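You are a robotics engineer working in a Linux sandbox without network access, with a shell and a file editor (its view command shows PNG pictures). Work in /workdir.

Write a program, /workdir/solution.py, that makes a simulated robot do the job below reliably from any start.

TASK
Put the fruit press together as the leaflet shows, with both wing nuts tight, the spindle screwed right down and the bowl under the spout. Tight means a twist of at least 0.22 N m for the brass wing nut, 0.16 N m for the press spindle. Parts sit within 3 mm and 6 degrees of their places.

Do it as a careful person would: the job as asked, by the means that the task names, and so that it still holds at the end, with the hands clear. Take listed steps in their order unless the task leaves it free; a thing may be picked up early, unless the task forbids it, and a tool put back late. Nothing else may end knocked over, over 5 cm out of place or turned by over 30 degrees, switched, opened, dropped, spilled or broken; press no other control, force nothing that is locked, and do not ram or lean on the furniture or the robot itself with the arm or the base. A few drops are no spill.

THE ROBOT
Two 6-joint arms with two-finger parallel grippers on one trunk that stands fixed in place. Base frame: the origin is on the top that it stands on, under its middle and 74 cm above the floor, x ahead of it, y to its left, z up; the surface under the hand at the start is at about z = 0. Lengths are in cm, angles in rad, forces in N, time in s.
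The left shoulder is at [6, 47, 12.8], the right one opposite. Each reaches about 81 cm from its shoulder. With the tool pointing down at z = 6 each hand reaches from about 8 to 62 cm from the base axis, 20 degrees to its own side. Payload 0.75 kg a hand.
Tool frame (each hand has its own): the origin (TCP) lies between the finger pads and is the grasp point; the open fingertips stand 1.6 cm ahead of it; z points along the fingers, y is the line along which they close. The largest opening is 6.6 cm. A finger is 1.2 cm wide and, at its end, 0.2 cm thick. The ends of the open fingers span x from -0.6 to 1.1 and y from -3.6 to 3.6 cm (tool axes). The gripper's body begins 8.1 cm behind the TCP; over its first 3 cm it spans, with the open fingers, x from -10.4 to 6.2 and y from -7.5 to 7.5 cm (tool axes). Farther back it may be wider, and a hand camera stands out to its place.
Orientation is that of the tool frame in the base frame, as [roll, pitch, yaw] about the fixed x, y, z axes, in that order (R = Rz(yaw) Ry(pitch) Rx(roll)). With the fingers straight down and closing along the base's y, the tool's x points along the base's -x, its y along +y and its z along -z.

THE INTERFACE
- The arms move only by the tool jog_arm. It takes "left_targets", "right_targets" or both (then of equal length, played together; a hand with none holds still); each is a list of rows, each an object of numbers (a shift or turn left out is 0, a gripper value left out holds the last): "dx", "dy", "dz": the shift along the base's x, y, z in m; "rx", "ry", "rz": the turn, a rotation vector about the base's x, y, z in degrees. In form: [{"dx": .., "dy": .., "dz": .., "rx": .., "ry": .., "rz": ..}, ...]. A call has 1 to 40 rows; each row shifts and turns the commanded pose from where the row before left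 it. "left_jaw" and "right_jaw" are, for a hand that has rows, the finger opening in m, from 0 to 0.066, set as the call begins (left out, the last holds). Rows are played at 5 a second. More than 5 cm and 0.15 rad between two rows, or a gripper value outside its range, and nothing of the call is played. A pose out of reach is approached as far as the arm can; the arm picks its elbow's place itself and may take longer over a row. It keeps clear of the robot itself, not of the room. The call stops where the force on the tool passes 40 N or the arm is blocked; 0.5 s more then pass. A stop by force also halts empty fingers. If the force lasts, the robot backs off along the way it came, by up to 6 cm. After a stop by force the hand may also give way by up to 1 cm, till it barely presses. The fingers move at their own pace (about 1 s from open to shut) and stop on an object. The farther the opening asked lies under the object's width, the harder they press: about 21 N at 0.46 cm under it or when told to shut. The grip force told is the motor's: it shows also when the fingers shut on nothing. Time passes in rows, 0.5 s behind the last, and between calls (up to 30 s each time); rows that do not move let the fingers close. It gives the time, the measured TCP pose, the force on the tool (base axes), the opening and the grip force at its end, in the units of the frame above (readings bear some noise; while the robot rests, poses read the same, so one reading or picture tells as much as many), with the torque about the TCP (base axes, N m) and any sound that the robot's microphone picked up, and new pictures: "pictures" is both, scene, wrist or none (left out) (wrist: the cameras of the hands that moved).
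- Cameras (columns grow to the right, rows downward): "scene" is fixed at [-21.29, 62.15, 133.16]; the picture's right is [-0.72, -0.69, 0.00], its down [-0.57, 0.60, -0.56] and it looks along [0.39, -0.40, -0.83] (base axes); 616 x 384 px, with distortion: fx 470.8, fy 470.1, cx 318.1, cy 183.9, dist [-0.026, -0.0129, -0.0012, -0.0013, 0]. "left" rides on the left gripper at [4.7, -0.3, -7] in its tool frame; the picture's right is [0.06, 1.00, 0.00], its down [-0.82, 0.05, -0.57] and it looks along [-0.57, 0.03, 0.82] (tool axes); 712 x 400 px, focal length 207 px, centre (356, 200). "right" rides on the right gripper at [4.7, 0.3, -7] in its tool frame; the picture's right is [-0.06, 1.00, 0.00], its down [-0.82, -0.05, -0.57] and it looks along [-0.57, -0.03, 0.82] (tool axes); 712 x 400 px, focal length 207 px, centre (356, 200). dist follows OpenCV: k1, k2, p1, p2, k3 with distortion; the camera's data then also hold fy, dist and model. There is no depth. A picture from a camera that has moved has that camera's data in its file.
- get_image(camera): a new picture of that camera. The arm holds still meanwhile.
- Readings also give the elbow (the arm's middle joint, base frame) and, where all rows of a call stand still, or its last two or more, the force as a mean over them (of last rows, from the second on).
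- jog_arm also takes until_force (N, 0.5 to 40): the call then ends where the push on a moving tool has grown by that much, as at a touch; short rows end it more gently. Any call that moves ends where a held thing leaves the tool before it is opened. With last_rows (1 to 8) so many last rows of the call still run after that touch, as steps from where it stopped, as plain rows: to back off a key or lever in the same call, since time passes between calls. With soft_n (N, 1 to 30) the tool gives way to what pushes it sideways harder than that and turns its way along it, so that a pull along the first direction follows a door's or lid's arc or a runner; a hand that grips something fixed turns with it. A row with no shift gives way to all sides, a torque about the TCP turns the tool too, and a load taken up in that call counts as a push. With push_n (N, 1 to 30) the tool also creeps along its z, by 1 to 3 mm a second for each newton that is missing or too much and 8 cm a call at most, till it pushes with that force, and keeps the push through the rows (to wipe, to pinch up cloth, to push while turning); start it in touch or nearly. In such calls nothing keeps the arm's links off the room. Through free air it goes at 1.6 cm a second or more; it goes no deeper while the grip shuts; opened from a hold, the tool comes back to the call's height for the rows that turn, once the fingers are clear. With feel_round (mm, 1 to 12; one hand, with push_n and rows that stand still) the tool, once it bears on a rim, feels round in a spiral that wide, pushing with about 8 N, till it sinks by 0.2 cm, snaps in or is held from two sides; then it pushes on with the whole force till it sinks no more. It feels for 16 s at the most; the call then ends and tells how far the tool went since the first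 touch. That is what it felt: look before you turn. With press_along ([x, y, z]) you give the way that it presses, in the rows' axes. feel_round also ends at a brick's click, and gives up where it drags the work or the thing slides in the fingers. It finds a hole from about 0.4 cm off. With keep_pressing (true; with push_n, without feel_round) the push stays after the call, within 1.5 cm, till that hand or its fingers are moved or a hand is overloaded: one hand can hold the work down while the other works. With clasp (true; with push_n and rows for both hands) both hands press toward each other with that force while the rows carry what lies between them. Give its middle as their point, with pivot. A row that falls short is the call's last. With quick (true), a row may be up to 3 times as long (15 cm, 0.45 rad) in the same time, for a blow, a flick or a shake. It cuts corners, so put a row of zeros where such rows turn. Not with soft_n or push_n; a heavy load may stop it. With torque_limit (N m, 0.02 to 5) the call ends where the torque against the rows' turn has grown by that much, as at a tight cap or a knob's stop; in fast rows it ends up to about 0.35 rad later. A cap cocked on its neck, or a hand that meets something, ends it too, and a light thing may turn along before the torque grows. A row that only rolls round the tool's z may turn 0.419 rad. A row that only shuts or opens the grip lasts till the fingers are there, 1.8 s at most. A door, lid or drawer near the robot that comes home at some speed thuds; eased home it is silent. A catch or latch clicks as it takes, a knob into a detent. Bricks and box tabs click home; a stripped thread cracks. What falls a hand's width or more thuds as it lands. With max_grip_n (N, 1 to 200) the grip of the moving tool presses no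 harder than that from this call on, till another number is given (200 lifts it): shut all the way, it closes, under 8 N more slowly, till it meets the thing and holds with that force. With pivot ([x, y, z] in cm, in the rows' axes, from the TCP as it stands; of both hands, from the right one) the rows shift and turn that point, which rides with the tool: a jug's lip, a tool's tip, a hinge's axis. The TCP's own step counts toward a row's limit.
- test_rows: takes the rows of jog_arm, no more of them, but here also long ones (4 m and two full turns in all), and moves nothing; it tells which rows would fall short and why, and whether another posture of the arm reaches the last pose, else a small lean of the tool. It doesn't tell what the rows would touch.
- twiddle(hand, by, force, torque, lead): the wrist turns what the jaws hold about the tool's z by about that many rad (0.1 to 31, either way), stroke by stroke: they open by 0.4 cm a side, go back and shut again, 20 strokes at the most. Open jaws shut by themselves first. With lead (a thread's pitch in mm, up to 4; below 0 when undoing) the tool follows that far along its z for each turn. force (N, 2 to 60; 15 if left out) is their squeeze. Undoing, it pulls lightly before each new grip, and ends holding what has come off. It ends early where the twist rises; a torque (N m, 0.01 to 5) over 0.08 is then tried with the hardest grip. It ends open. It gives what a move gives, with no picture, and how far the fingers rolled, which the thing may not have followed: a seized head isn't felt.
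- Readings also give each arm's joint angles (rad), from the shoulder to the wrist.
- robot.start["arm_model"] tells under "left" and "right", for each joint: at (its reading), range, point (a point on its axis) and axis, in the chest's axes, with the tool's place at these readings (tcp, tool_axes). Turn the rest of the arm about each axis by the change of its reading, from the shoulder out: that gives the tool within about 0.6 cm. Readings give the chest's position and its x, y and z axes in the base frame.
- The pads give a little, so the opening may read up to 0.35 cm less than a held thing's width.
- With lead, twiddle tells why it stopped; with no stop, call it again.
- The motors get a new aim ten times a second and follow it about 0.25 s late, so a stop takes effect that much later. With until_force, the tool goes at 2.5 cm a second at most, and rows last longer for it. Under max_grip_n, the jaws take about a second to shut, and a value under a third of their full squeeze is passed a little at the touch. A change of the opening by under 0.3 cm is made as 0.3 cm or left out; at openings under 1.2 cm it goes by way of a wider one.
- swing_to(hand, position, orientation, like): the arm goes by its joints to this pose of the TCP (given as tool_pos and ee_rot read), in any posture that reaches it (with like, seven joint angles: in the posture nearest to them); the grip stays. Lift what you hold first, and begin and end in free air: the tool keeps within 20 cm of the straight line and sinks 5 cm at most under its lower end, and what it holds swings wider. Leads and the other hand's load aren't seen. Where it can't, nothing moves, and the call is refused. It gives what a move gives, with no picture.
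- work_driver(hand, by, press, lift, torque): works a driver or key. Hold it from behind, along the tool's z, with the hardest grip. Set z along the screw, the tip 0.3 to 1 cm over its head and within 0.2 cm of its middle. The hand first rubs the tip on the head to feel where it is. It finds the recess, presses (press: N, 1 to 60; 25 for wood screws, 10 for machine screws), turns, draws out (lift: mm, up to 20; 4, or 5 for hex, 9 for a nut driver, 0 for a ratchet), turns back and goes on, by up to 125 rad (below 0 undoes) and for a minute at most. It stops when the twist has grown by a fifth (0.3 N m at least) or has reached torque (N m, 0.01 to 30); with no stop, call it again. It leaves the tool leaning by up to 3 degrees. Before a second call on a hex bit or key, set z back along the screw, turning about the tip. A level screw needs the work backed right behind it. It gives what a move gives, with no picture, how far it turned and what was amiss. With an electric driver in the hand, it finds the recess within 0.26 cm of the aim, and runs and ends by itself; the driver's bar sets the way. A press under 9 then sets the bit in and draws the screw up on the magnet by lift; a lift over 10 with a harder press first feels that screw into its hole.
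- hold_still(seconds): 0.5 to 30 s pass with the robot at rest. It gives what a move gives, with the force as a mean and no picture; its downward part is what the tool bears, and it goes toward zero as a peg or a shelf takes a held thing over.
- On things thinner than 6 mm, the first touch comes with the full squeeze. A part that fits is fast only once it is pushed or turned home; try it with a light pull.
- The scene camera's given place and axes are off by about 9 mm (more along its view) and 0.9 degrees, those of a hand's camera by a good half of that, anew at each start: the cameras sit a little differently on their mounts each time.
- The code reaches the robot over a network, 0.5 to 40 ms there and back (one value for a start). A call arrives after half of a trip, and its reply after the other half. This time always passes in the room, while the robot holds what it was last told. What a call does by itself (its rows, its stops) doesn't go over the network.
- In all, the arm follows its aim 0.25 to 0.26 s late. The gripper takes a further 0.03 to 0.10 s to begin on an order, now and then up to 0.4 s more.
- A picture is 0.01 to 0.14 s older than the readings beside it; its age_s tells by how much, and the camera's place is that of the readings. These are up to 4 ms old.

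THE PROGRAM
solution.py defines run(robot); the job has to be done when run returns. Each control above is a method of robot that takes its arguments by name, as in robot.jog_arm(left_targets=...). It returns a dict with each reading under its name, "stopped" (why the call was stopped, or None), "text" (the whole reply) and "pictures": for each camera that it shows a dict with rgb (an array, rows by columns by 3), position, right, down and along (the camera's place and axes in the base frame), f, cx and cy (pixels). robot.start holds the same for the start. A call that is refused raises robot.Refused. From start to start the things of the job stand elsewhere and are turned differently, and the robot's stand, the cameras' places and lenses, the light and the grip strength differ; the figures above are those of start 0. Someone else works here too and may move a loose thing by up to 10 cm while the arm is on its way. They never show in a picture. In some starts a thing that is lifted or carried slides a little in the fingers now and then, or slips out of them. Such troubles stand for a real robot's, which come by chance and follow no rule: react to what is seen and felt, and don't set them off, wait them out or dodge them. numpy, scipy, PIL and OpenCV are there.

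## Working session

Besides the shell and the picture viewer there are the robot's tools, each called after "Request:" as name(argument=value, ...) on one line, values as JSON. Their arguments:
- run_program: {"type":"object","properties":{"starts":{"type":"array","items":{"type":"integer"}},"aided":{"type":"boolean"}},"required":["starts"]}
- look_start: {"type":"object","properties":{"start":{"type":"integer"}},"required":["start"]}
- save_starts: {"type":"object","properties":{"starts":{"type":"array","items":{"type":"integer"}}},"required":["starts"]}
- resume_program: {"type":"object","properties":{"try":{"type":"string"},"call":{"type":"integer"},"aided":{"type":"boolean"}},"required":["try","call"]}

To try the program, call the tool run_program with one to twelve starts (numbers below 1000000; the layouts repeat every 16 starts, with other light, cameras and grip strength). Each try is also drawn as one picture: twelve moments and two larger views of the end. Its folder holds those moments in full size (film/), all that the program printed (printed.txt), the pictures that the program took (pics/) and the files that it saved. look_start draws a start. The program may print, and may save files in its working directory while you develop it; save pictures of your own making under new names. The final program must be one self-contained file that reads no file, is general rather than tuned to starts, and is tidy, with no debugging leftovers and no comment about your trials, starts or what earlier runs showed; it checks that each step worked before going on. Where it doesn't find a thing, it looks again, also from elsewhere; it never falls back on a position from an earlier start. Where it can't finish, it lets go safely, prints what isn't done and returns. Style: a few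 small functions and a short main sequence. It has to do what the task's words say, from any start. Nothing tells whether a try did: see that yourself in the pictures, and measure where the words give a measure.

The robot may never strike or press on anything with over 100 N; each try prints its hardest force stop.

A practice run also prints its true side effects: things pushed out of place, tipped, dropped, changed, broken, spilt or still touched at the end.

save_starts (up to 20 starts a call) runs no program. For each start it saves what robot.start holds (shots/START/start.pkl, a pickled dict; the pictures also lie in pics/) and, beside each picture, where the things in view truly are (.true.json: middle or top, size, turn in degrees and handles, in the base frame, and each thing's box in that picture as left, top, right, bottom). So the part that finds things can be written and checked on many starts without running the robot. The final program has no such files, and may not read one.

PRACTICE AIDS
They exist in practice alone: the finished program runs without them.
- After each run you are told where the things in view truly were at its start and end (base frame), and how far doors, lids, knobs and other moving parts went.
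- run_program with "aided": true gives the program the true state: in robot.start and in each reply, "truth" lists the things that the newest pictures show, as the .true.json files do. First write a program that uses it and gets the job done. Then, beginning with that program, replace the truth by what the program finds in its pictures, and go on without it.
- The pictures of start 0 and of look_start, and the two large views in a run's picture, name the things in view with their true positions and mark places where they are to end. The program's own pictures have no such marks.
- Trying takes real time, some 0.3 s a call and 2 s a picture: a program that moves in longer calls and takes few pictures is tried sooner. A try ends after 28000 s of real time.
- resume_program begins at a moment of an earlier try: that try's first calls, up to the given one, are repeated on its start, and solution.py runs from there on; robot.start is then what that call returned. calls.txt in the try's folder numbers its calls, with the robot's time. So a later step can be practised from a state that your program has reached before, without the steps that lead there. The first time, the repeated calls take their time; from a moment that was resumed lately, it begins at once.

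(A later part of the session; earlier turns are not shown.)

```bash
cd /workdir/dev; cat arm.py sight.py
```

```text
import copy
from parts import *

# ---------------------------------------------------------------- the arms

DOWN = pose(R=np.diag([-1.0, 1, -1]))
UPPER, CRANK = np.hypot(5.955, 30), np.arctan2(5.955, 30)
FORE, HAND, REACH = 30.0, 19.97, 59.7
LOW, HIGH = np.array([-2.9, -1.3, 0.3, -2.4, 0.2, -2.95]), np.array([2.9, 1.17, 2.75, 2.4, 2.14, 2.95])
BAND = np.radians([0.28, 0.5, 0.45, 0.1, 0.06, 0.3])
CAL_SIGMA = np.r_[np.radians([0.7, 0.8, 0.8, 3.5, 3.5, 3.5]), 0.3, 0.3, 0.5, [0.006] * 3, 1, 1, 1, 0.01, 0.01]


def spin(axis, a):
    """Turns about y (1) or z (2) by an array of angles."""
    T = np.tile(np.eye(4), np.shape(a) + (1, 1))
    i, j = (axis + 1) % 3, (axis + 2) % 3
    T[..., i, i] = T[..., j, j] = np.cos(a)
    T[..., j, i], T[..., i, j] = np.sin(a), -np.sin(a)
    return T


def aimed(p, yaw, tilt=0.0):
    """The tool at p with its camera facing yaw, the fingers leaning that way by tilt."""
    return at(*p, yaw) @ turn('y', -tilt) @ DOWN


def links(shoulder, q):
    """The frames of the upper arm, the forearm and the tool."""
    q = np.moveaxis(q, -1, 0)
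    upper = pose(shoulder) @ spin(2, q[0]) @ spin(1, q[1])
    fore = upper @ at(5.955, 0, 30) @ spin(1, q[2])
    return upper, fore, fore @ at(z=FORE) @ spin(2, q[3]) @ spin(1, q[4]) @ spin(2, q[5]) @ at(z=HAND)


def joints(shoulder, T):
    """The joint angles for tool poses; the arm is straight where they lie too far."""
    w = np.moveaxis(T[..., :3, 3] - HAND * T[..., :3, 2] - shoulder, -1, 0)
    out = np.hypot(w[0], w[1])
    bend = np.arccos(np.clip((out ** 2 + w[2] ** 2 - UPPER ** 2 - FORE ** 2) / (2 * UPPER * FORE), -1, 1))
    waist = np.arctan2(w[1], w[0])
    lift = np.arctan2(out, w[2]) - np.arctan2(FORE * np.sin(bend), UPPER + FORE * np.cos(bend))
    M = spin(1, -lift - bend) @ spin(2, -waist) @ T
    return np.stack([waist, lift - CRANK, bend + CRANK, np.arctan2(M[..., 1, 2], M[..., 0, 2]),
                     np.arccos(np.clip(M[..., 2, 2], -1, 1)), np.arctan2(M[..., 2, 1], -M[..., 2, 0])], -1)


def span(q):
    return np.sqrt(UPPER ** 2 + FORE ** 2 + 2 * UPPER * FORE * np.cos(q[..., 2] - CRANK))


def reachable(q, spare=0.0):
    return (q > LOW).all(-1) & (q < HIGH).all(-1) & (span(q) < REACH - spare)


class Mishap(Exception):
    """Something went otherwise than planned."""


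class Link:
    """The robot with its newest reply."""

    def __init__(self, robot):
        self.robot, self.reply = robot, robot.start

    def call(self, control, **arguments):
        self.reply = getattr(self.robot, control)(**arguments)
        return self.reply


class Arm:
    """One arm. Its readings are corrected by cal: joint offsets, camera mount, base shift and sag."""

    def __init__(self, link, name):
        start = link.reply
        self.link, self.name, self.side = link, name, 1 if name == 'left' else -1
        self.shoulder = np.add(start['chest position'], start['arm_model'][name]['point'][1])
        self.mount = inv(self.reading()) @ View(start['pictures'][name]).T
        self.cal, self.slack = np.zeros(len(CAL_SIGMA)), np.zeros(6)
        self.aim = pose(self.reading()[:3, 3]) @ DOWN
        self.held, self.grasp, self.greens = None, None, []

    def reading(self):
        turned = Rotation.from_euler('xyz', self.link.reply[self.name + '_ee_rot'])
        return pose(self.link.reply[self.name + '_tool_pos'], turned.as_matrix())

    @property
    def q(self):
        return joints(self.shoulder, self.reading())

    @property
    def width(self):
        return self.link.reply[self.name + '_gripper_width']

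    @property
    def force(self):
        return np.array(self.link.reply[self.name + '_force'])

    @property
    def tool(self):
        return self.place(self.q)

    def error(self, q, cal):
        fore = np.sin(q[..., 1] + q[..., 2])
        sag = np.zeros(q.shape)
        sag[..., 1], sag[..., 2] = cal[15] * (np.sin(q[..., 1] + CRANK) + 0.7 * fore - 1), cal[16] * (fore - 1)
        return cal[:6] + sag

    def place(self, q, cal=None):
        """Where the tool truly is at these joint readings."""
        cal = self.cal if cal is None else cal
        return links(self.shoulder + cal[12:15], q + self.error(q, cal))[2]

    def camera(self, q, cal=None):
        cal = self.cal if cal is None else cal
        return self.place(q, cal) @ self.mount @ nudge(cal[6:12])

    def solve(self, T):
        """The joint readings at which the tool is truly at T."""
        q = joints(self.shoulder + self.cal[12:15], T)
        return q - self.error(q, self.cal)

    def look(self):
        self.play([], pictures='wrist')
        return self.view()

    def view(self):
        """The picture of the newest reply."""
        view = View(self.link.reply['pictures'][self.name])
        view.arm, view.q, view.width = self, self.q, self.width
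        tint = view.tints()[::4, ::4]
        table = (abs(tint[..., 0] + tint[..., 1] + 0.35) < 0.1) & (abs(tint[..., 0] + 0.11) < 0.17) & (tint[..., 2] > 4)
        if table.sum() > 500:
            self.greens.append(np.median(tint[table], 0))
        view.paint(np.median(self.greens or [(-0.11, -0.25, 4.9)], 0))
        self.mask(view)
        return view

    def mask(self, view):
        """Blind a view where the fingers show."""
        view.T, blind = self.mount @ nudge(self.cal[6:12]), np.zeros_like(view.blind)
        bulge = np.array([[x, y, z] for x, z in ((1.9, -3), (-2.4, -5.3), (-2.6, -6.8)) for y in (0.5, 14)])
        for side in (-1, 1):
            for section in (FINGER_TIP, bulge):
                uv = view.pixels((np.r_[FINGER_ROOT, section] + [0, view.width / 2, 0]) * [1, side, 1])
                cv2.fillConvexPoly(blind, cv2.convexHull(np.rint(uv).astype(np.int32)), 1)
        view.T, view.blind = self.camera(view.q), cv2.dilate(blind, np.ones((7, 7), np.uint8))

    def play(self, path, hold=1, jaw=None, **options):
        """Run through joint readings, one a row, leading each joint by its friction's dead band."""
        slack, run, aims = self.slack, np.zeros(6), [self.q + self.slack]
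        droop = np.clip(joints(self.shoulder, self.aim) - aims[0], -0.08, 0.08)
        for q, last in zip(path, [self.q, *path]):
            slack = np.clip(slack + 25 * (q - last), -BAND, BAND)
            run = np.where(run * (q - last) < 0, 0, run) + q - last
            aims.append(q + slack)
        poses = links(self.shoulder, np.array(aims) + droop)[2]
        rows = []
        for a, b in zip(poses, poses[1:]):
            shift, turned = b[:3, 3] - a[:3, 3], step_of(b @ inv(a))[3:]
            n = int(max(np.linalg.norm(shift) / 4.9, np.linalg.norm(turned) / 0.148)) + 1
            rows += [dict(zip(('dx', 'dy', 'dz', 'rx', 'ry', 'rz'),
                              np.r_[shift / 100 / n, np.degrees(turned) / n].tolist()))] * n
        rows += [{}] * hold
        if jaw is not None:
            options[self.name + '_jaw'] = float(np.clip(jaw, 0, 6.6)) / 100
        for k in range(0, len(rows), 40):
            if self.link.call('jog_arm', **{self.name + '_targets': rows[k:k + 40]}, **options)['stopped']:
                self.slack, self.aim = slack, links(self.shoulder, self.q + slack + droop)[2]
                return self.link.reply['stopped']
        self.slack = np.where(abs(run) > 1.5 * BAND, slack, np.clip(aims[-1] - self.q, -BAND, BAND))
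        self.aim = poses[-1]

    def spaced(self, way, pace):
        """Points along a way in joint space, one a row, with a gentle start and end."""
        way = np.array(way)
        fine = np.vstack([np.linspace(a, b, 12, endpoint=False) for a, b in zip(way, way[1:])] + [way[-1:]])
        T = links(self.shoulder, fine)[2]
        turned = Rotation.from_matrix(T[1:, :3, :3] @ T[:-1, :3, :3].transpose(0, 2, 1)).magnitude()
        length = np.r_[0, np.maximum(np.linalg.norm(np.diff(T[:, :3, 3], axis=0), axis=1) / pace,
                                     turned / min(0.13, 0.05 * pace)).cumsum()]
        n = int(length[-1]) + 1
        steps = np.minimum(1, 0.4 * np.minimum(np.arange(n + 2) + 1, n + 2 - np.arange(n + 2))) if n > 2 else np.ones(n)
        marks = steps.cumsum() / steps.sum() * length[-1]
        return np.array([np.interp(marks, length, column) for column in fine.T]).T

    def sweep(self, way, pace=4.0, **options):
        return self.play(self.spaced([self.q, *way], pace), **options)

    def line(self, T, start=None):
        """The joint readings along a straight line to T."""
        start = self.tool if start is None else start
        shift, turned = T[:3, 3] - start[:3, 3], step_of(T @ inv(start))[3:]
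        n = int(max(np.linalg.norm(shift) / 0.7, np.linalg.norm(turned) / 0.08)) + 1
        return self.solve(np.array([pose(start[:3, 3] + s * shift, nudge(np.r_[0, 0, 0, s * turned])[:3, :3]
                                         @ start[:3, :3]) for s in np.linspace(0, 1, n + 1)[1:]]))

    def slide(self, T, pace=1.0, **options):
        return self.sweep(self.line(T), pace, **options)

    def settle(self, T, point=(0, 0, 1.2), within=0.05, tries=4, lever=3):
        """Creep till a point of the tool is where T has it, sparing joints that would have to turn round."""
        def miss(q):
            now = self.place(q)
            return np.r_[(put(T, point) - put(now, point)) * [1, 1, 0.3], step_of(T @ inv(now))[3:] * [3, 3, lever]]

        for _ in range(tries):
            q, wish = self.q, self.solve(T) - self.q
            if np.linalg.norm(miss(q)[:3]) < within and abs(wish).max() < 0.012:
                break
            free = (wish * self.slack > 0) | (abs(wish) > BAND)
            free[3:5] = True
            slopes = np.array([miss(q) - miss(q + 1e-4 * e) for e in np.eye(6)[free]]).T / 1e-4
            step = np.zeros(6)
            step[free] = np.linalg.solve(slopes.T @ slopes + np.eye(free.sum()), slopes.T @ miss(q))
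            self.play([q + step * ((step * self.slack > 0) | (abs(wish) > BAND) | (BAND < 0.002))], hold=2)
        return np.linalg.norm(miss(self.q)[:3])
from arm import *
from scipy.optimize import least_squares

# ---------------------------------------------------------------- finding things


class Chart:
    """What views show of level planes over a window of the table, as seen from above."""

    def __init__(self, views, xs, ys, cell=0.3):
        self.views, self.cell, self.layers = views, cell, {}
        self.xy = np.moveaxis(np.mgrid[xs[0]:xs[1]:cell, ys[0]:ys[1]:cell], 0, -1)

    def layer(self, z):
        """The mean and the highest chances of each stuff at height z, and how well it was seen."""
        if z not in self.layers:
            pts = np.dstack([self.xy, np.full(self.xy.shape[:2], z)]).reshape(-1, 3)
            total, top, seen = np.zeros((len(pts), 9), np.float32), np.zeros((len(pts), 9), np.float32), np.zeros(len(pts))
            for view in self.views:
                uv, far = view.pixels(pts), np.linalg.norm(pts - view.T[:3, 3], axis=1)
                k = np.nonzero(view.shows(uv) & (far < 2.6 * (view.T[2, 3] - z)))[0]
                chance, weight = view.chance(uv[k]), (view.T[2, 3] - z) ** 2 * (6 / far[k]) ** 4
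                total[k] += chance * weight[:, None]
                top[k], seen[k] = np.maximum(top[k], chance), seen[k] + weight
            mean = (total + 0.003) / (seen[:, None] + 0.01)
            self.layers[z] = [a.reshape(*self.xy.shape[:2], -1).astype(np.float32) for a in (mean, top, seen)]
        return self.layers[z]

    def stencil(self, shape, rest):
        """The heights and stuffs of a thing's upper faces, and a margin round it."""
        n = int((np.linalg.norm(put(rest, shape.corners)[:, :2], axis=1).max() + 2) / self.cell)
        xy = np.mgrid[-n:n + 1, -n:n + 1].reshape(2, -1).T * self.cell
        eye, rays = np.array([0, 0, 800.0]), unit(np.c_[xy, np.full(len(xy), -800)])
        far, stuff = shape.cast(put(inv(rest), eye), rays @ rest[:3, :3])
        z, stuff = np.rint(800 + far * rays[:, 2] - 0.3).reshape(2 * n + 1, -1) + 0.3, stuff.reshape(2 * n + 1, -1)
        gap = cv2.distanceTransform((stuff == ANY).astype(np.uint8), cv2.DIST_L2, 3) * self.cell
        patches = [(h, s, (z == h) & (stuff == s)) for h, s in set(zip(z[stuff > 0], stuff[stuff > 0]))]
        return patches, (gap > 0.4) & (gap < 1.6)

    def search(self, shape, rest, yaws, count=3, around=(GREEN,), ground=0.0):
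        """The likeliest poses of a thing that lies as in rest, with their scores."""
        patches, margin = self.stencil(shape, rest)
        shares = np.sqrt([p[2].sum() for p in patches])
        free = self.layer(ground)[1][..., around].max(-1)
        best, heading = np.zeros(free.shape), np.zeros(free.shape)
        for yaw in yaws:
            M = cv2.getRotationMatrix2D((len(margin) // 2,) * 2, yaw, 1)

            def cover(image, patch):
                patch = cv2.warpAffine(patch.astype(np.float32), M, margin.shape)
                return cv2.filter2D(image, -1, patch / patch.sum(), borderType=cv2.BORDER_CONSTANT)

            own = sum(share * np.sqrt(abs(cover(self.layer(z)[0][..., stuff], patch)))
                      for share, (z, stuff, patch) in zip(shares / shares.sum(), patches))
            score = own ** 2 * (0.15 + 0.85 * cover(free, margin) ** 2)
            heading, best = np.where(score > best, yaw, heading), np.maximum(score, best)
        found = []
        for _ in range(count):
            i = np.unravel_index(best.argmax(), best.shape)
            found.append((best[i], at(*self.xy[i], 0, heading[i]) @ rest))
            best[np.linalg.norm(self.xy - self.xy[i], axis=2) < 3] = 0
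        return found


def on_table(T, x):
    """T shifted over the table and turned about its upright."""
    return pose(T[:3, 3] + [x[0], x[1], 0], spin(2, x[2])[:3, :3] @ T[:3, :3])


def finger_terms(views, cals):
    terms = []
    for view in views:
        if not hasattr(view, 'bare'):
            view.bare, view.fingers = copy.copy(view), fingers(view.width)
            view.bare.blind = np.zeros_like(view.blind)
        terms.append((view.bare, view.arm.mount @ nudge(cals[view.arm][6:12]), view.fingers, np.eye(4), ()))
    return terms


def fit_mount(arm, views):
    """Find how the camera sits on the gripper from the outlines of the fingers."""
    def terms(x):
        return finger_terms(views, {arm: np.r_[np.zeros(6), x]})

    arm.cal[6:12], tally = adjust(terms, arm.cal[6:12], CAL_SIGMA[6:12], (24, 16, 10, 6, 4, 3))
    for view in views:
        arm.mask(view)
    return tally[:, 1].sum() / tally[:, 0].sum()


def find_press(arms, views):
    """The rough pose of the press, and the arms' joint offsets that make all views agree on it."""
    marks = np.array([[0, 0, 7], [MAT, 0, BOARD], [-5, POST, BOARD], [-5, -POST, BOARD]])
    sights = []
    for view in views:
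        chart = Chart([view], (5, 80), (-50, 50), 0.6)
        score, T = chart.search(SHAPES['press'], np.eye(4), range(-60, 61, 5), 1, (GREEN, RED))[0]
        uv = view.pixels(put(T, marks))
        if view.shows(uv[:2]).all() and view.chance(uv[:2], [RED, WOOD]).min() > 0.3:
            sights.append((view, uv, T, score))
    if any(sum(s[0].arm is arm for s in sights) < 1 for arm in arms):
        return None
    start = np.median([[*T[:2, 3], np.radians(yaw_of(T))] for _, _, T, _ in sights], 0)

    def misses(x):
        out = [(x[3:] / np.tile(CAL_SIGMA[:6], 2))]
        for view, uv, _, score in sights:
            k = 3 + 6 * arms.index(view.arm)
            view.T = view.arm.camera(view.q, np.r_[x[k:k + 6], view.arm.cal[6:]])
            out.append((view.pixels(put(on_table(np.eye(4), x), marks)) - uv).ravel() / 6)
        return np.concatenate(out)

    x = least_squares(misses, np.r_[start, np.zeros(12)], loss='soft_l1', x_scale='jac').x
    for k, arm in enumerate(arms):
        arm.cal[:6] = x[3 + 6 * k:9 + 6 * k]
    return on_table(np.eye(4), x)


def calibrate(arms, views, things, reaches):
    """Fit the arms' errors and the places of things to all views at once."""
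    n = len(CAL_SIGMA)
    pairs = [(view, k) for view in views for k, thing in enumerate(things)
             if np.linalg.norm(thing.T[:3, 3] - view.T[:3, 3]) < 55]
    hands = [view for arm in arms for view in [v for v in views if v.arm is arm][:4]]

    def terms(x):
        cals = {arm: x[k * n:(k + 1) * n] for k, arm in enumerate(arms)}
        bodies = [(thing.shape, on_table(thing.T, d)) for thing, d in zip(things, x[2 * n:].reshape(-1, 3))]
        cameras = {view: view.arm.camera(view.q, cals[view.arm]) for view in views}
        return [(view, cameras[view], *bodies[k], [TABLE, *bodies[:k], *bodies[k + 1:]])
                for view, k in pairs] + finger_terms(hands, cals)

    x = np.concatenate([arm.cal for arm in arms] + [np.zeros(3 * len(things))])
    x, tally = adjust(terms, x, np.r_[CAL_SIGMA, CAL_SIGMA, np.tile([3, 3, 0.2], len(things))], reaches)
    for k, arm in enumerate(arms):
        arm.cal = x[k * n:(k + 1) * n]
    for view in views:
        view.arm.mask(view)
    for thing, d in zip(things, x[2 * n:].reshape(-1, 3)):
        thing.T = on_table(thing.T, d)
    return tally[:len(pairs), 1].sum() / tally[:len(pairs), 0].sum()


def fit(views, shape, T, sigma, others=(), pivot=None, reaches=(8, 5, 3, 3)):
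    """A pose refined within sigma (along and about the axes of pivot), and the share of its edges that were seen."""
    pivot = pose(put(T, shape.corners.mean(0))) if pivot is None else pivot
    cameras, rest = [view.T for view in views], inv(pivot) @ T

    def terms(x):
        return [(view, camera, shape, pivot @ nudge(x) @ rest, [TABLE, *others]) for view, camera in zip(views, cameras)]

    x, tally = adjust(terms, np.zeros(6), sigma, reaches)
    return pivot @ nudge(x) @ rest, tally[:, 1].sum() / (tally[:, 0].sum() + 3)


def nearest(views, p, count=4):
    seeing = [view for view in views if view.shows(view.pixels(p), 8)]
    return sorted(seeing, key=lambda view: np.linalg.norm(view.T[:3, 3] - p))[:count]


UPRIGHT, LYING = np.eye(4), at(-4, 0, 1.1) @ turn('y', 90) @ turn('z', 90)
RESTS = dict(  # how each thing may rest, the turn after which it looks the same, and the step of the search
    staves=[(UPRIGHT, 180, 5)], stave=[(UPRIGHT, 180, 10)],
    stand=[(UPRIGHT, 90, 10)], grid=[(UPRIGHT, 180, 10)], plate=[(UPRIGHT, 1, 1)],
    block=[(UPRIGHT, 90, 10)], hoop=[(UPRIGHT, 45, 5)], beam=[(UPRIGHT, 180, 3)], nut=[(UPRIGHT, 180, 15)],
    bowl=[(UPRIGHT, 1, 1)], spindle=[(LYING, 360, 10), (UPRIGHT, 180, 10)])
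ON_TABLE = (1, 1, 0.001, 0.0001, 0.0001, 0.2)


def find(kind, chart, known):
    """The best sighting of a thing that isn't among the known ones, or None."""
    best, merit = None, 0.1
    others = [thing.body for thing in known]
    for rest, period, step in RESTS[kind]:
        around = (GREEN, WOOD) if kind == 'spindle' else (GREEN,)
        for score, T in chart.search(SHAPES[kind], rest, range(0, period, step), 6, around):
            thing = Thing(kind, T)
            if any(k.covers(thing.middle) for k in known if k.kind != 'stand'):
                continue
            sigma = (1, 1, 0.001, 0.03, 0.03, 0.2) if kind == 'spindle' else ON_TABLE
            thing.T, support = fit(nearest(chart.views, thing.middle), thing.shape, T, sigma, others)
            if support > 0.36 and score * support ** 2 > merit:
                best, merit = thing, score * support ** 2
    return best


def table_extent(views):
    """The spans of the green table top in x and y."""
    chart = Chart(views, (-10, 95), (-95, 95), 0.6)
    green = cv2.erode((chart.layer(0.0)[1][..., GREEN] > 0.95).astype(np.uint8), np.ones((7, 7), np.uint8))
    xy = chart.xy[(green.sum(1) > 20)[:, None] & (green.sum(0) > 12)]
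    return np.c_[xy.min(0) - 1.8, xy.max(0) + 1.8]


def find_leaflet(chart):
    """The pose of the leaflet's foot."""
    T = chart.search(SHAPES['sheet'], UPRIGHT, range(-30, 31, 2), 1)[0][1]
    views = nearest(chart.views, T[:3, 3], 5)
    fits = [fit(views, SHAPES['page'], T @ at(0, y), (1.5, 3, 0.001, 0.0001, 0.03, 0.06), pivot=T @ at(0, y),
                reaches=(20, 12, 6, 3)) for y in range(-12, 13, 4)]
    T = max(fits, key=lambda found: found[1])[0]
    return at(*T[:2, 3], 0, yaw_of(T))
```

```bash
cd /workdir/dev; cat plan.py hands.py
```

```text
import itertools
from collections import namedtuple
from sight import *
from scipy.sparse.csgraph import dijkstra

# ---------------------------------------------------------------- keeping clear


class Room:
    """A map of heights that tells how near a point comes to anything."""
    CELL, CORNER = 0.2, np.array([-20.0, -100.0])
    STEPS = np.array([0, 1, 2, 4, 6, 9, 13, 18, 25, 35])

    def __init__(self, bodies, extent):
        height = np.zeros((600, 1000), np.float32)
        for corners in sorted((put(T, s['corners']) for shape, T in bodies for s in shape.solids),
                              key=lambda c: c[:, 2].max()):
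            ji = np.rint((corners[:, :2] - self.CORNER)[:, ::-1] / self.CELL * 16).astype(np.int32)
            cv2.fillConvexPoly(height, cv2.convexHull(ji), float(corners[:, 2].max()), shift=4)
        back, right = ((np.array([extent[0, 1] + 0.5, extent[1, 0] - 4]) - self.CORNER) / self.CELL).astype(int)
        height[back:], height[:, :max(right, 0)] = 200, 200
        layers = [height]
        for grow in np.diff(self.STEPS):
            layers.append(cv2.dilate(layers[-1], cv2.getStructuringElement(cv2.MORPH_ELLIPSE, (2 * grow + 1,) * 2)))
        self.layers = np.stack(layers, -1)

    def gap(self, pts):
        ij = np.clip(np.rint((pts[..., :2] - self.CORNER) / self.CELL).astype(int), 0, [599, 999])
        above = pts[..., 2:].astype(np.float32) - self.layers[ij[..., 0], ij[..., 1]]
        return np.minimum(above, (self.STEPS * self.CELL + 0.05).astype(np.float32)).max(-1)


def lattice(xs, ys, zs, step):
    """Points on the faces of a box."""
    axes = [np.linspace(*s, int(np.ceil(abs(s[1] - s[0]) / step)) + 1) for s in (xs, ys, zs)]
    pts = np.stack(np.meshgrid(*axes), -1).reshape(-1, 3)
    return pts[((pts == pts.min(0)) | (pts == pts.max(0))).any(1)]


def finger_points(width):
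    rim = [np.r_[s, (s + np.roll(s, 1, 0))[::2] / 2] for s in (FINGER_TIP + [0, 0, 0.15], FINGER_ROOT)]
    pts = np.vstack([rim[0] + share * (rim[1] - rim[0]) for share in (0, 0.1, 0.22, 0.36, 0.52, 0.72, 1)])
    pts = pts + [0, width / 2, 0]
    return np.r_[pts, pts * [1, -1, 1]]


def gripper_points(width):
    roots = lattice((-2.3, 3), (width / 2 + 0.6, width / 2 + 3.2), (-4.8, -7.5), 2.7)
    return np.r_[roots, roots * [1, -1, 1], lattice((-3.4, 6), (-7.4, 7.4), (-8.3, -11.5), 2.5),
                 lattice((-10.8, -4), (-2.7, 2.7), (-9.7, -14.5), 2.8), lattice((-3.5, 3.5), (-3.5, 3.5), (-14, -21), 3.6)]


def part_points(shape):
    ends = shape.edges[shape.edges[:, 12] > 0, :6]
    pts = np.vstack([shape.corners] + [np.linspace(e[:3], e[3:], int(np.linalg.norm(e[3:] - e[:3]) / 0.8) + 2) for e in ends])
    return pts[np.unique(np.rint(pts / 0.9), axis=0, return_index=True)[1]]


def clearance(room, arm, q, width, load=None):
    """How near the fingers, and the rest with what they hold, come to the room at these joint readings."""
    _, fore, tool = links(arm.shoulder + arm.cal[12:15], q + arm.error(q, arm.cal))

    def gap(T, pts):
        return room.gap(np.einsum('nij,kj->nki', T[:, :3, :3], pts) + T[:, None, :3, 3]).min(1)

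    rest = np.minimum(gap(tool, gripper_points(width)) - 0.6, gap(fore, np.c_[np.zeros((6, 2)), 6 * np.arange(6)]) - 4)
    tips = gap(tool, finger_points(width))
    return np.minimum(tips, rest) if load is None else np.minimum(np.minimum(tips, rest), gap(tool, load))


def route(room, arm, goal, width, load):
    """A roomy way to the goal: joint readings, and the least clearance of each leg. None if there is none."""
    ends = np.array([arm.q, goal])
    nodes = [ends]
    for T in arm.place(ends):
        home = np.r_[unit((arm.shoulder - T[:3, 3])[:2]), 0]
        aside = np.cross(home, [0, 0, 1])
        shifts = [[0, 0, up] + back * home for up, back in ((2, 0), (5, 0), (10, 0), (4, 3), (9, 4), (14, 9), (20, 16))]
        shifts += [-d * T[:3, 2] for d in (3, 7, 13)] + [[0, 0, 2] + 3 * d for d in (aside, -aside, home, -home)]
        nodes.append(arm.solve(np.array([pose(shift) @ T for shift in shifts])))
    nodes.append([[waist, -0.15, 1.45, 0, 1.5, roll] for waist, roll in ends[:, [0, 5]]])
    nodes = np.vstack(nodes)
    free = clearance(room, arm, nodes, width, load)
    nodes = nodes[(np.arange(len(nodes)) < 2) | reachable(nodes) & (free > 0.3)]
    length = np.linalg.norm((nodes[:, None] - nodes) * [45, 45, 35, 15, 20, 10], axis=2) + 1.5
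    cost, least = length.copy(), {}
    while True:
        before = dijkstra(cost, indices=0, return_predecessors=True)[1]
        way = [1]
        while way[0] > 0:
            way.insert(0, before[way[0]])
        if way[0] < 0:
            return None
        legs = list(zip(way, way[1:]))
        if all(leg in least for leg in legs):
            return [(nodes[b], least[a, b]) for a, b in legs]
        for a, b in set(legs) - set(least):
            gaps = clearance(room, arm, np.linspace(nodes[a], nodes[b], int(length[a, b] / 0.8) + 3), width, load)
            floor = min([0.3] + [free[k] - 0.1 for k in (a, b) if k < 2])
            least[a, b] = least[b, a] = gaps.min()
            crowding = 1 + 12 * np.mean(np.clip(1 - gaps / 3, 0, 1) ** 2)
            cost[a, b] = cost[b, a] = length[a, b] * crowding if gaps.min() > floor else np.inf


# ---------------------------------------------------------------- choosing how to take a part

PAD = np.array([0.28, 0, 1.15])
TILTS = (-8, 0, 8, 16, 24, 32, 40, 48, 56)
Grip = namedtuple('Grip', 'T width opening cost')


def grips(low, yaws, width, opening, turns=(0,), tilts=TILTS, cost=0.0, rest=UPRIGHT, best=6):
    """Tool poses in a part's frame that bring the fingertips down to the point low, the part lying as in rest."""
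    found = []
    for turned, yaw, tilt in itertools.product(turns, yaws, tilts):
        p = np.add(low, [0, 0, 0.55 * np.cos(np.radians(tilt)) + 0.57 * abs(np.sin(np.radians(tilt)))])
        T = at(yaw=turned) @ inv(rest) @ aimed(p, yaw, tilt) @ pose(-PAD)
        found.append(Grip(T, width, opening, cost + ((tilt - best) / 25) ** 2))
    return found


GRIPS = dict(
    grid=grips((0, 0, 0.45), (0, 180), 1.4, 3.2),
    plate=grips((0, 0, 1.8), range(0, 360, 15), 3.14, 5.4),
    block=grips((0, 0, 0.5), range(0, 360, 90), 4.6, 6.4),
    stave=grips((0, 0, 6), (90, 270), 1.2, 2.6) + grips((0, 1.1, 6), (90, 270), 1.2, 2.6, (0, 180), cost=0.7)
    + grips((0, 0, 6.3), (0, 180), 4.4, 5.2, cost=1.5),
    hoop=grips((7.28, 0, 0.75), (90, 270), 1.15, 2.8, range(0, 360, 45), TILTS[:4]),
    beam=grips((0, 0, 0.25), (0, 180), 3, 4.8) + grips((3, 0, 0.25), (0, 180), 3, 4.8, (0, 180), cost=1.5),
    nut=grips((0, 0, 0.25), (0, 180), 1.84, 3.4),
    spindle=grips((0, 0, 5.1), (0, 180), 2.2, 3.8)
    + grips((-0.9, 0, 0.3), (180,), 1.4, 2.6, (0, 180), (-8, 0, 10, 20, 28, 36), 0, LYING, 28)
    + grips((-0.9, 0, 0.3), (0,), 1.4, 2.6, (0, 180), (8, 0, -10, -20, -28, -36), 0.5, LYING, -28)
    + sum((grips((2.2, y, 0.4), (90, 270), 1.2, 2.6, (0, 180), (-10, 5, 20), 4, LYING) for y in (-2.2, 2.2)), []),
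    bowl=grips((0, 0, 1.4), range(0, 360, 15), 5.5, 6.6))
LIFT = dict(grid=2, plate=2, block=1.5, stave=3, hoop=2, beam=3.8, nut=1.2, spindle=1.5, bowl=0.5)
BACK = 2.8


def effort(room, arm, kind, poses, chosen):
    """What it costs to hold a part at each pose (rows) by each chosen grip (columns); inf where it can't be done."""
    cost = np.full((len(poses), len(chosen)), np.inf)
    for k, grip in enumerate(chosen):
        tools = np.array(poses) @ grip.T
        q = arm.solve(np.stack([tools, at(z=LIFT[kind]) @ tools, tools @ at(z=-BACK)]))
        ok = reachable(q, 0.3).all(0) & (tools[:, 2, 2] < 0.05)
        if ok.any():
            q = q[:, ok]
            gap = [clearance(room, arm, row, grip.opening) for row in q]
            strain = np.clip(span(q).max(0) - REACH + 3, 0, 3) ** 2 / 6 + np.clip(abs(q[0, :, 5]) - 1.9, 0, 1)
            crowding = 2 * np.clip(1 - np.minimum(gap[1], gap[2]) / 1.5, 0, 1) ** 2
            cost[ok, k] = np.where(np.min(gap, 0) > 0.1, strain + crowding, np.inf)
    return cost


def stopovers(room, shape, rest, yaws):
    """Poses on the table in front of the robot in which a thing can be set down with room round it."""
    free = cv2.distanceTransform((room.layers[..., 0] <= 0).astype(np.uint8), cv2.DIST_L2, 5) * room.CELL
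    spots, pts, found = np.mgrid[12:50:1.5, -39:40:1.5].reshape(2, -1).T, part_points(shape), []
    for yaw in yaws:
        i, j = np.rint((spots[:, None] + put(at(yaw=yaw) @ rest, pts)[:, :2] - room.CORNER) / room.CELL).astype(int).T
        gap = free[i, j].min(0)
        merit = [np.minimum(gap, 7) - 0.12 * np.hypot(*((spots - (22, y)) * (1, 2)).T) for y in (0, -15, 15, -30, 30)]
        best = {np.where(gap > 1.5, m, -99).argmax() for m in merit}
        found += [at(*spots[k], 0, yaw) @ rest for k in best if gap[k] > 1.5]
    return found


def hops(room, arms, thing, goals, stops):
    """The cheapest way to one of the goals, by way of stops: its cost and its first arm, grip and pose's index."""
    poses, chosen = [thing.T, *goals, *stops], GRIPS[thing.kind]
    cost = np.hstack([effort(room, arm, thing.kind, poses, chosen) for arm in arms])
    extra = np.tile([grip.cost for grip in chosen], len(arms)) + 4
    total, before = dijkstra([(row + cost + extra).min(1) for row in cost], indices=0, return_predecessors=True)
    k = 1 + total[1:1 + len(goals)].argmin()
    best = total[k]
    while before[k] > 0:
        k = before[k]
    option = (cost[0] + cost[k] + extra).argmin()
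    return best, arms[option // len(chosen)], chosen[option % len(chosen)], k - 1
from plan import *
from dbg import *  # dev

# ---------------------------------------------------------------- the work bench: looking, taking, setting down

SURVEY = (((24, 56, 30), 10, 0), ((43, 52, 29), 0, 8), ((38, 30, 30), -25, 12), ((14, 28, 30), -50, 0),
          ((16, 8, 29), -10, 15), ((28, 12, 30), -55, 15), ((38, 20, 29), -85, 20))
SECOND_SURVEY = (((20, 16, 30), -30, 22), ((24, 26, 32), -65, 25), ((36, 8, 30), -35, 14), ((46, 28, 30), -10, 24),
                 ((42, 60, 30), 35, 12), ((22, 62, 32), 70, 0), ((12, 22, 32), -110, 0), ((30, 40, 34), -15, -8))
KINDS = ('staves', 'stand', 'grid', 'plate', 'block', 'hoop', 'beam', 'nut', 'nut', 'bowl', 'spindle')
PRESS_PLAY = (0.3, 0.3, 0.3, 0.008, 0.008, 0.008)
GRASP_PLAY = (0.5, 0.15, 0.5, 0.06, 0.2, 0.06)


class Bench:
    def __init__(self, robot):
        self.link = Link(robot)
        self.arms = [Arm(self.link, name) for name in ('left', 'right')]
        self.things, self.press, self.extent = [], None, None

    def all(self, kind):
        return [thing for thing in self.things if thing.kind == kind]

    def bodies(self, *without):
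        return [thing.body for thing in self.things if thing not in without and thing.kind not in ('mast', 'leaflet')]

    def room(self, *without):
        return Room([thing.body for thing in self.things if thing not in without], self.extent)

    def home(self, arm):
        return aimed((24, arm.side * 49, 30), 0)

    def tour(self, stops):
        """Pictures from high above everything, by one arm after the other."""
        views = []
        for arm in self.arms:
            arm.sweep([arm.solve(self.home(arm))], jaw=6.6)
        for arm in self.arms:
            for (x, y, z), yaw, tilt in stops:
                arm.sweep([arm.solve(aimed((x, arm.side * y, z), arm.side * yaw, tilt))], hold=2, pictures='wrist')
                views.append(arm.view())
            arm.sweep([arm.solve(self.home(arm))])
        return views

    def survey(self):
        """Learn the arms' errors and where everything is."""
        views, missing = [], ['press']
        for stops in (SURVEY, SECOND_SURVEY):
            views += self.tour(stops)
            for arm in self.arms:
                fit_mount(arm, [view for view in views if view.arm is arm][:4])
            T = find_press(self.arms, views)
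            if T is None:
                continue
            self.press = Thing('press', T)
            self.things, missing = [self.press], []
            if calibrate(self.arms, views, self.things, (12, 8, 6, 4, 3)) < 0.45:
                missing = ['press']
                continue
            self.extent = table_extent(views)
            chart = Chart(views, (-4, self.extent[0, 1]), self.extent[1])
            for kind in KINDS:
                thing = find(kind, chart, self.things)
                self.things.append(thing) if thing else missing.append(kind)
            if not missing:
                break
        if missing:
            raise Mishap('not found: ' + ', '.join(missing))
        calibrate(self.arms, views, self.things, (6, 4, 3, 3))
        rack = self.all('staves')[0]
        self.things.remove(rack)
        self.things += [Thing('rack', rack.T), Thing('leaflet', find_leaflet(chart)), Thing('mast', UPRIGHT)]
        self.things += [Thing('stave', rack.T @ slot) for slot in SLOTS]

    def travel(self, arm, T, spare=None, jaw=None):
        """Bring the tool to T by a way that touches nothing (but spare), the other arm out of the way."""
        for other in self.arms:
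            if other is not arm and np.linalg.norm((other.tool - self.home(other))[:3, 3]) > 6:
                self.travel(other, self.home(other))
        load = put(arm.grasp, part_points(arm.held.shape)) if arm.held else None
        goal = arm.solve(T)
        legs = reachable(goal, -0.5) and route(self.room(arm.held, spare), arm, goal, max(arm.width, jaw or 0), load)
        if not legs:
            raise Mishap('no free way')
        starts = [arm.q] + [q for q, _ in legs]
        path = [arm.spaced([a, b], np.clip(1.6 * gap, 0.7, 4)) for a, (b, gap) in zip(starts, legs)]
        note('travel', arm.name, [round(float(g), 1) for _, g in legs], sum(map(len, path)))  # dev
        self.check(arm.play(np.vstack(path), jaw=jaw))

    def check(self, stopped):
        if stopped:
            raise Mishap(stopped)

    def spot(self, arm, thing, reaches=(16, 10, 6, 3, 3)):
        """Look at a thing from near by and correct its pose; returns how it appears from here."""
        view = arm.look()
        lean = 0.06 if thing.kind in ('spindle', 'stave') or thing.middle[2] > 5 else 0.01
        T, support = fit([view], thing.shape, thing.T, (1, 1, 0.15, lean, lean, 0.2), self.bodies(thing), reaches=reaches)
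        note('spot', thing.kind, support, change(thing.T, T))  # dev
        show(view, [(thing.shape, T)], self.bodies(thing))  # dev
        if support < 0.35:
            raise Mishap(f'the {thing.kind} is not where it was')
        thing.T = on_table(thing.T, [*(T - thing.T)[:2, 3], step_of(T @ inv(thing.T))[5]])
        return T

    def take(self, arm, thing, grip):
        """Grasp a thing and lift it clear."""
        starts = [thing.T @ grip.T @ at(z=-back) for back in (8, 6, 4, BACK)]
        q = arm.solve(np.array(starts))
        roomy = reachable(q) & (clearance(self.room(), arm, q, 6.6) > 0.8)
        self.travel(arm, starts[roomy.argmax() if roomy.any() else -1], jaw=6.6 if roomy.any() else grip.opening)
        T = self.spot(arm, thing) @ grip.T
        self.check(arm.slide(T @ at(z=-BACK), 1.2, jaw=grip.opening, hold=3))
        seen = self.spot(arm, thing, (8, 5, 3, 3))
        T = at(z=max(0, (thing.T - seen)[2, 3])) @ seen @ grip.T
        arm.settle(T @ at(z=0.2 - BACK), within=0.1)
        self.check(arm.slide(T @ at(z=-0.4), 0.6))
        note('at grasp', arm.settle(T, within=0.1, tries=3), change(T, arm.tool), arm.force)  # dev
        if arm.force[2] > 8:
            arm.slide(at(z=0.15) @ arm.tool)
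        arm.play([], hold=1, jaw=0)
        arm.play([], hold=2)
        note('width', arm.width)  # dev
        if not -0.5 < arm.width - grip.width < 0.3:
            arm.play([], hold=4, jaw=grip.opening)
            arm.slide(T @ at(z=-BACK))
            raise Mishap(f'the fingers missed the {thing.kind}')
        arm.held, arm.grasp = thing, inv(arm.tool) @ seen
        self.check(arm.slide(at(z=LIFT[thing.kind]) @ T, 0.6))
        self.inspect(arm, (16, 10, 6, 3, 3))

    def inspect(self, arm, reaches=(10, 6, 3, 3)):
        """Look how the held thing sits in the fingers; returns the view."""
        view, tool, thing = arm.look(), arm.tool, arm.held
        T, support = fit([view], thing.shape, tool @ arm.grasp, GRASP_PLAY, self.bodies(thing), tool @ pose(PAD), reaches)
        note('held', support, change(pose(PAD), inv(tool) @ T @ inv(arm.grasp) @ pose(PAD)), truth(thing))  # dev
        show(view, [(thing.shape, T)], self.bodies(thing))  # dev
        if support < 0.25 or arm.width < 0.3:
            raise Mishap(f'the {thing.kind} is not in the fingers as it should be')
        arm.grasp, thing.T = inv(tool) @ T, T
        return view

    def sight(self, views):
        """Where the press appears in these views, which show the small errors of the arm's present posture."""
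        T, support = fit(views, self.press.shape, self.press.T, PRESS_PLAY, self.bodies(self.press),
                         self.press.T @ at(z=10), (10, 6, 3, 3))
        note('press', support, change(self.press.T @ at(z=10), T @ at(z=10)))  # dev
        show(views[-1], [(self.press.shape, T)] + [a.held.body for a in self.arms if a.held], self.bodies(self.press))  # dev
        return T if support > 0.3 else self.press.T

    def hover(self, arm, goal, frame=None):
        """Line the held thing up with a pose in a frame, by default the press as it appears; returns that frame."""
        for _ in range(3):
            view = self.inspect(arm)
            seen = self.sight([view]) if frame is None else frame
            T, foot = seen @ goal @ inv(arm.grasp), arm.grasp[:3, 3]
            if not reachable(arm.solve(T), -0.5):
                raise Mishap('out of reach')
            far = np.linalg.norm(put(arm.tool, foot) - put(T, foot))
            if far > 0.3:
                self.check(arm.slide(T, 0.5))
            left = arm.settle(T, foot, lever=max(3, arm.held.shape.corners[:, 0].max()))
            note('hover', far, left, change(T @ arm.grasp, arm.tool @ arm.grasp))  # dev
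            if far < 0.5:
                break
        return seen

    def lower(self, arm, T, heights):
        """Bring the held thing straight down to T by way of these heights over it; False if it sticks."""
        for height in heights:
            self.check(arm.slide(at(z=height) @ T @ inv(arm.grasp), 0.3))
            note('lower', height, change(T, arm.tool @ arm.grasp), self.link.reply[arm.name + '_force'])  # dev
            if (arm.tool @ arm.grasp)[2, 3] - T[2, 3] > max(height, 0) + 0.35:
                return False
        return True

    def release(self, arm, opening):
        """Open the fingers and draw them back."""
        arm.held.T, arm.held = arm.tool @ arm.grasp, None
        arm.play([], hold=5, jaw=opening)
        self.check(arm.slide(arm.tool @ at(z=-BACK), 0.7))

    def set_down(self, arm, T, opening):
        """Put the held thing on the table."""
        thing = arm.held
        self.travel(arm, at(z=1.5) @ T @ inv(arm.grasp))
        self.hover(arm, at(z=0.5) @ T, UPRIGHT)
        self.lower(arm, T, [-0.1])
        self.release(arm, opening)
        thing.T = T
        self.spot(arm, thing)

    def measure(self, arm, thing, play=(0.4, 0.4, 0.4, 0.06, 0.06, 0.1)):
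        """Look at a thing on the press; returns its pose in the press's frame."""
        view = arm.look()
        seen = self.sight([view])
        T, support = fit([view], thing.shape, seen @ inv(self.press.T) @ thing.T, play, self.bodies(thing), reaches=(12, 8, 5, 3, 3))
        note('measure', thing.kind, support, (inv(seen) @ T)[:3, 3], yaw_of(inv(seen) @ T), np.degrees(np.arccos(T[2, 2])), truth(thing, self.press))  # dev
        show(view, [(thing.shape, T), (self.press.shape, seen)], self.bodies(thing, self.press))  # dev
        if support < 0.3:
            raise Mishap(f'the {thing.kind} is not where it was put')
        thing.T = self.press.T @ inv(seen) @ T
        return inv(seen) @ T
```

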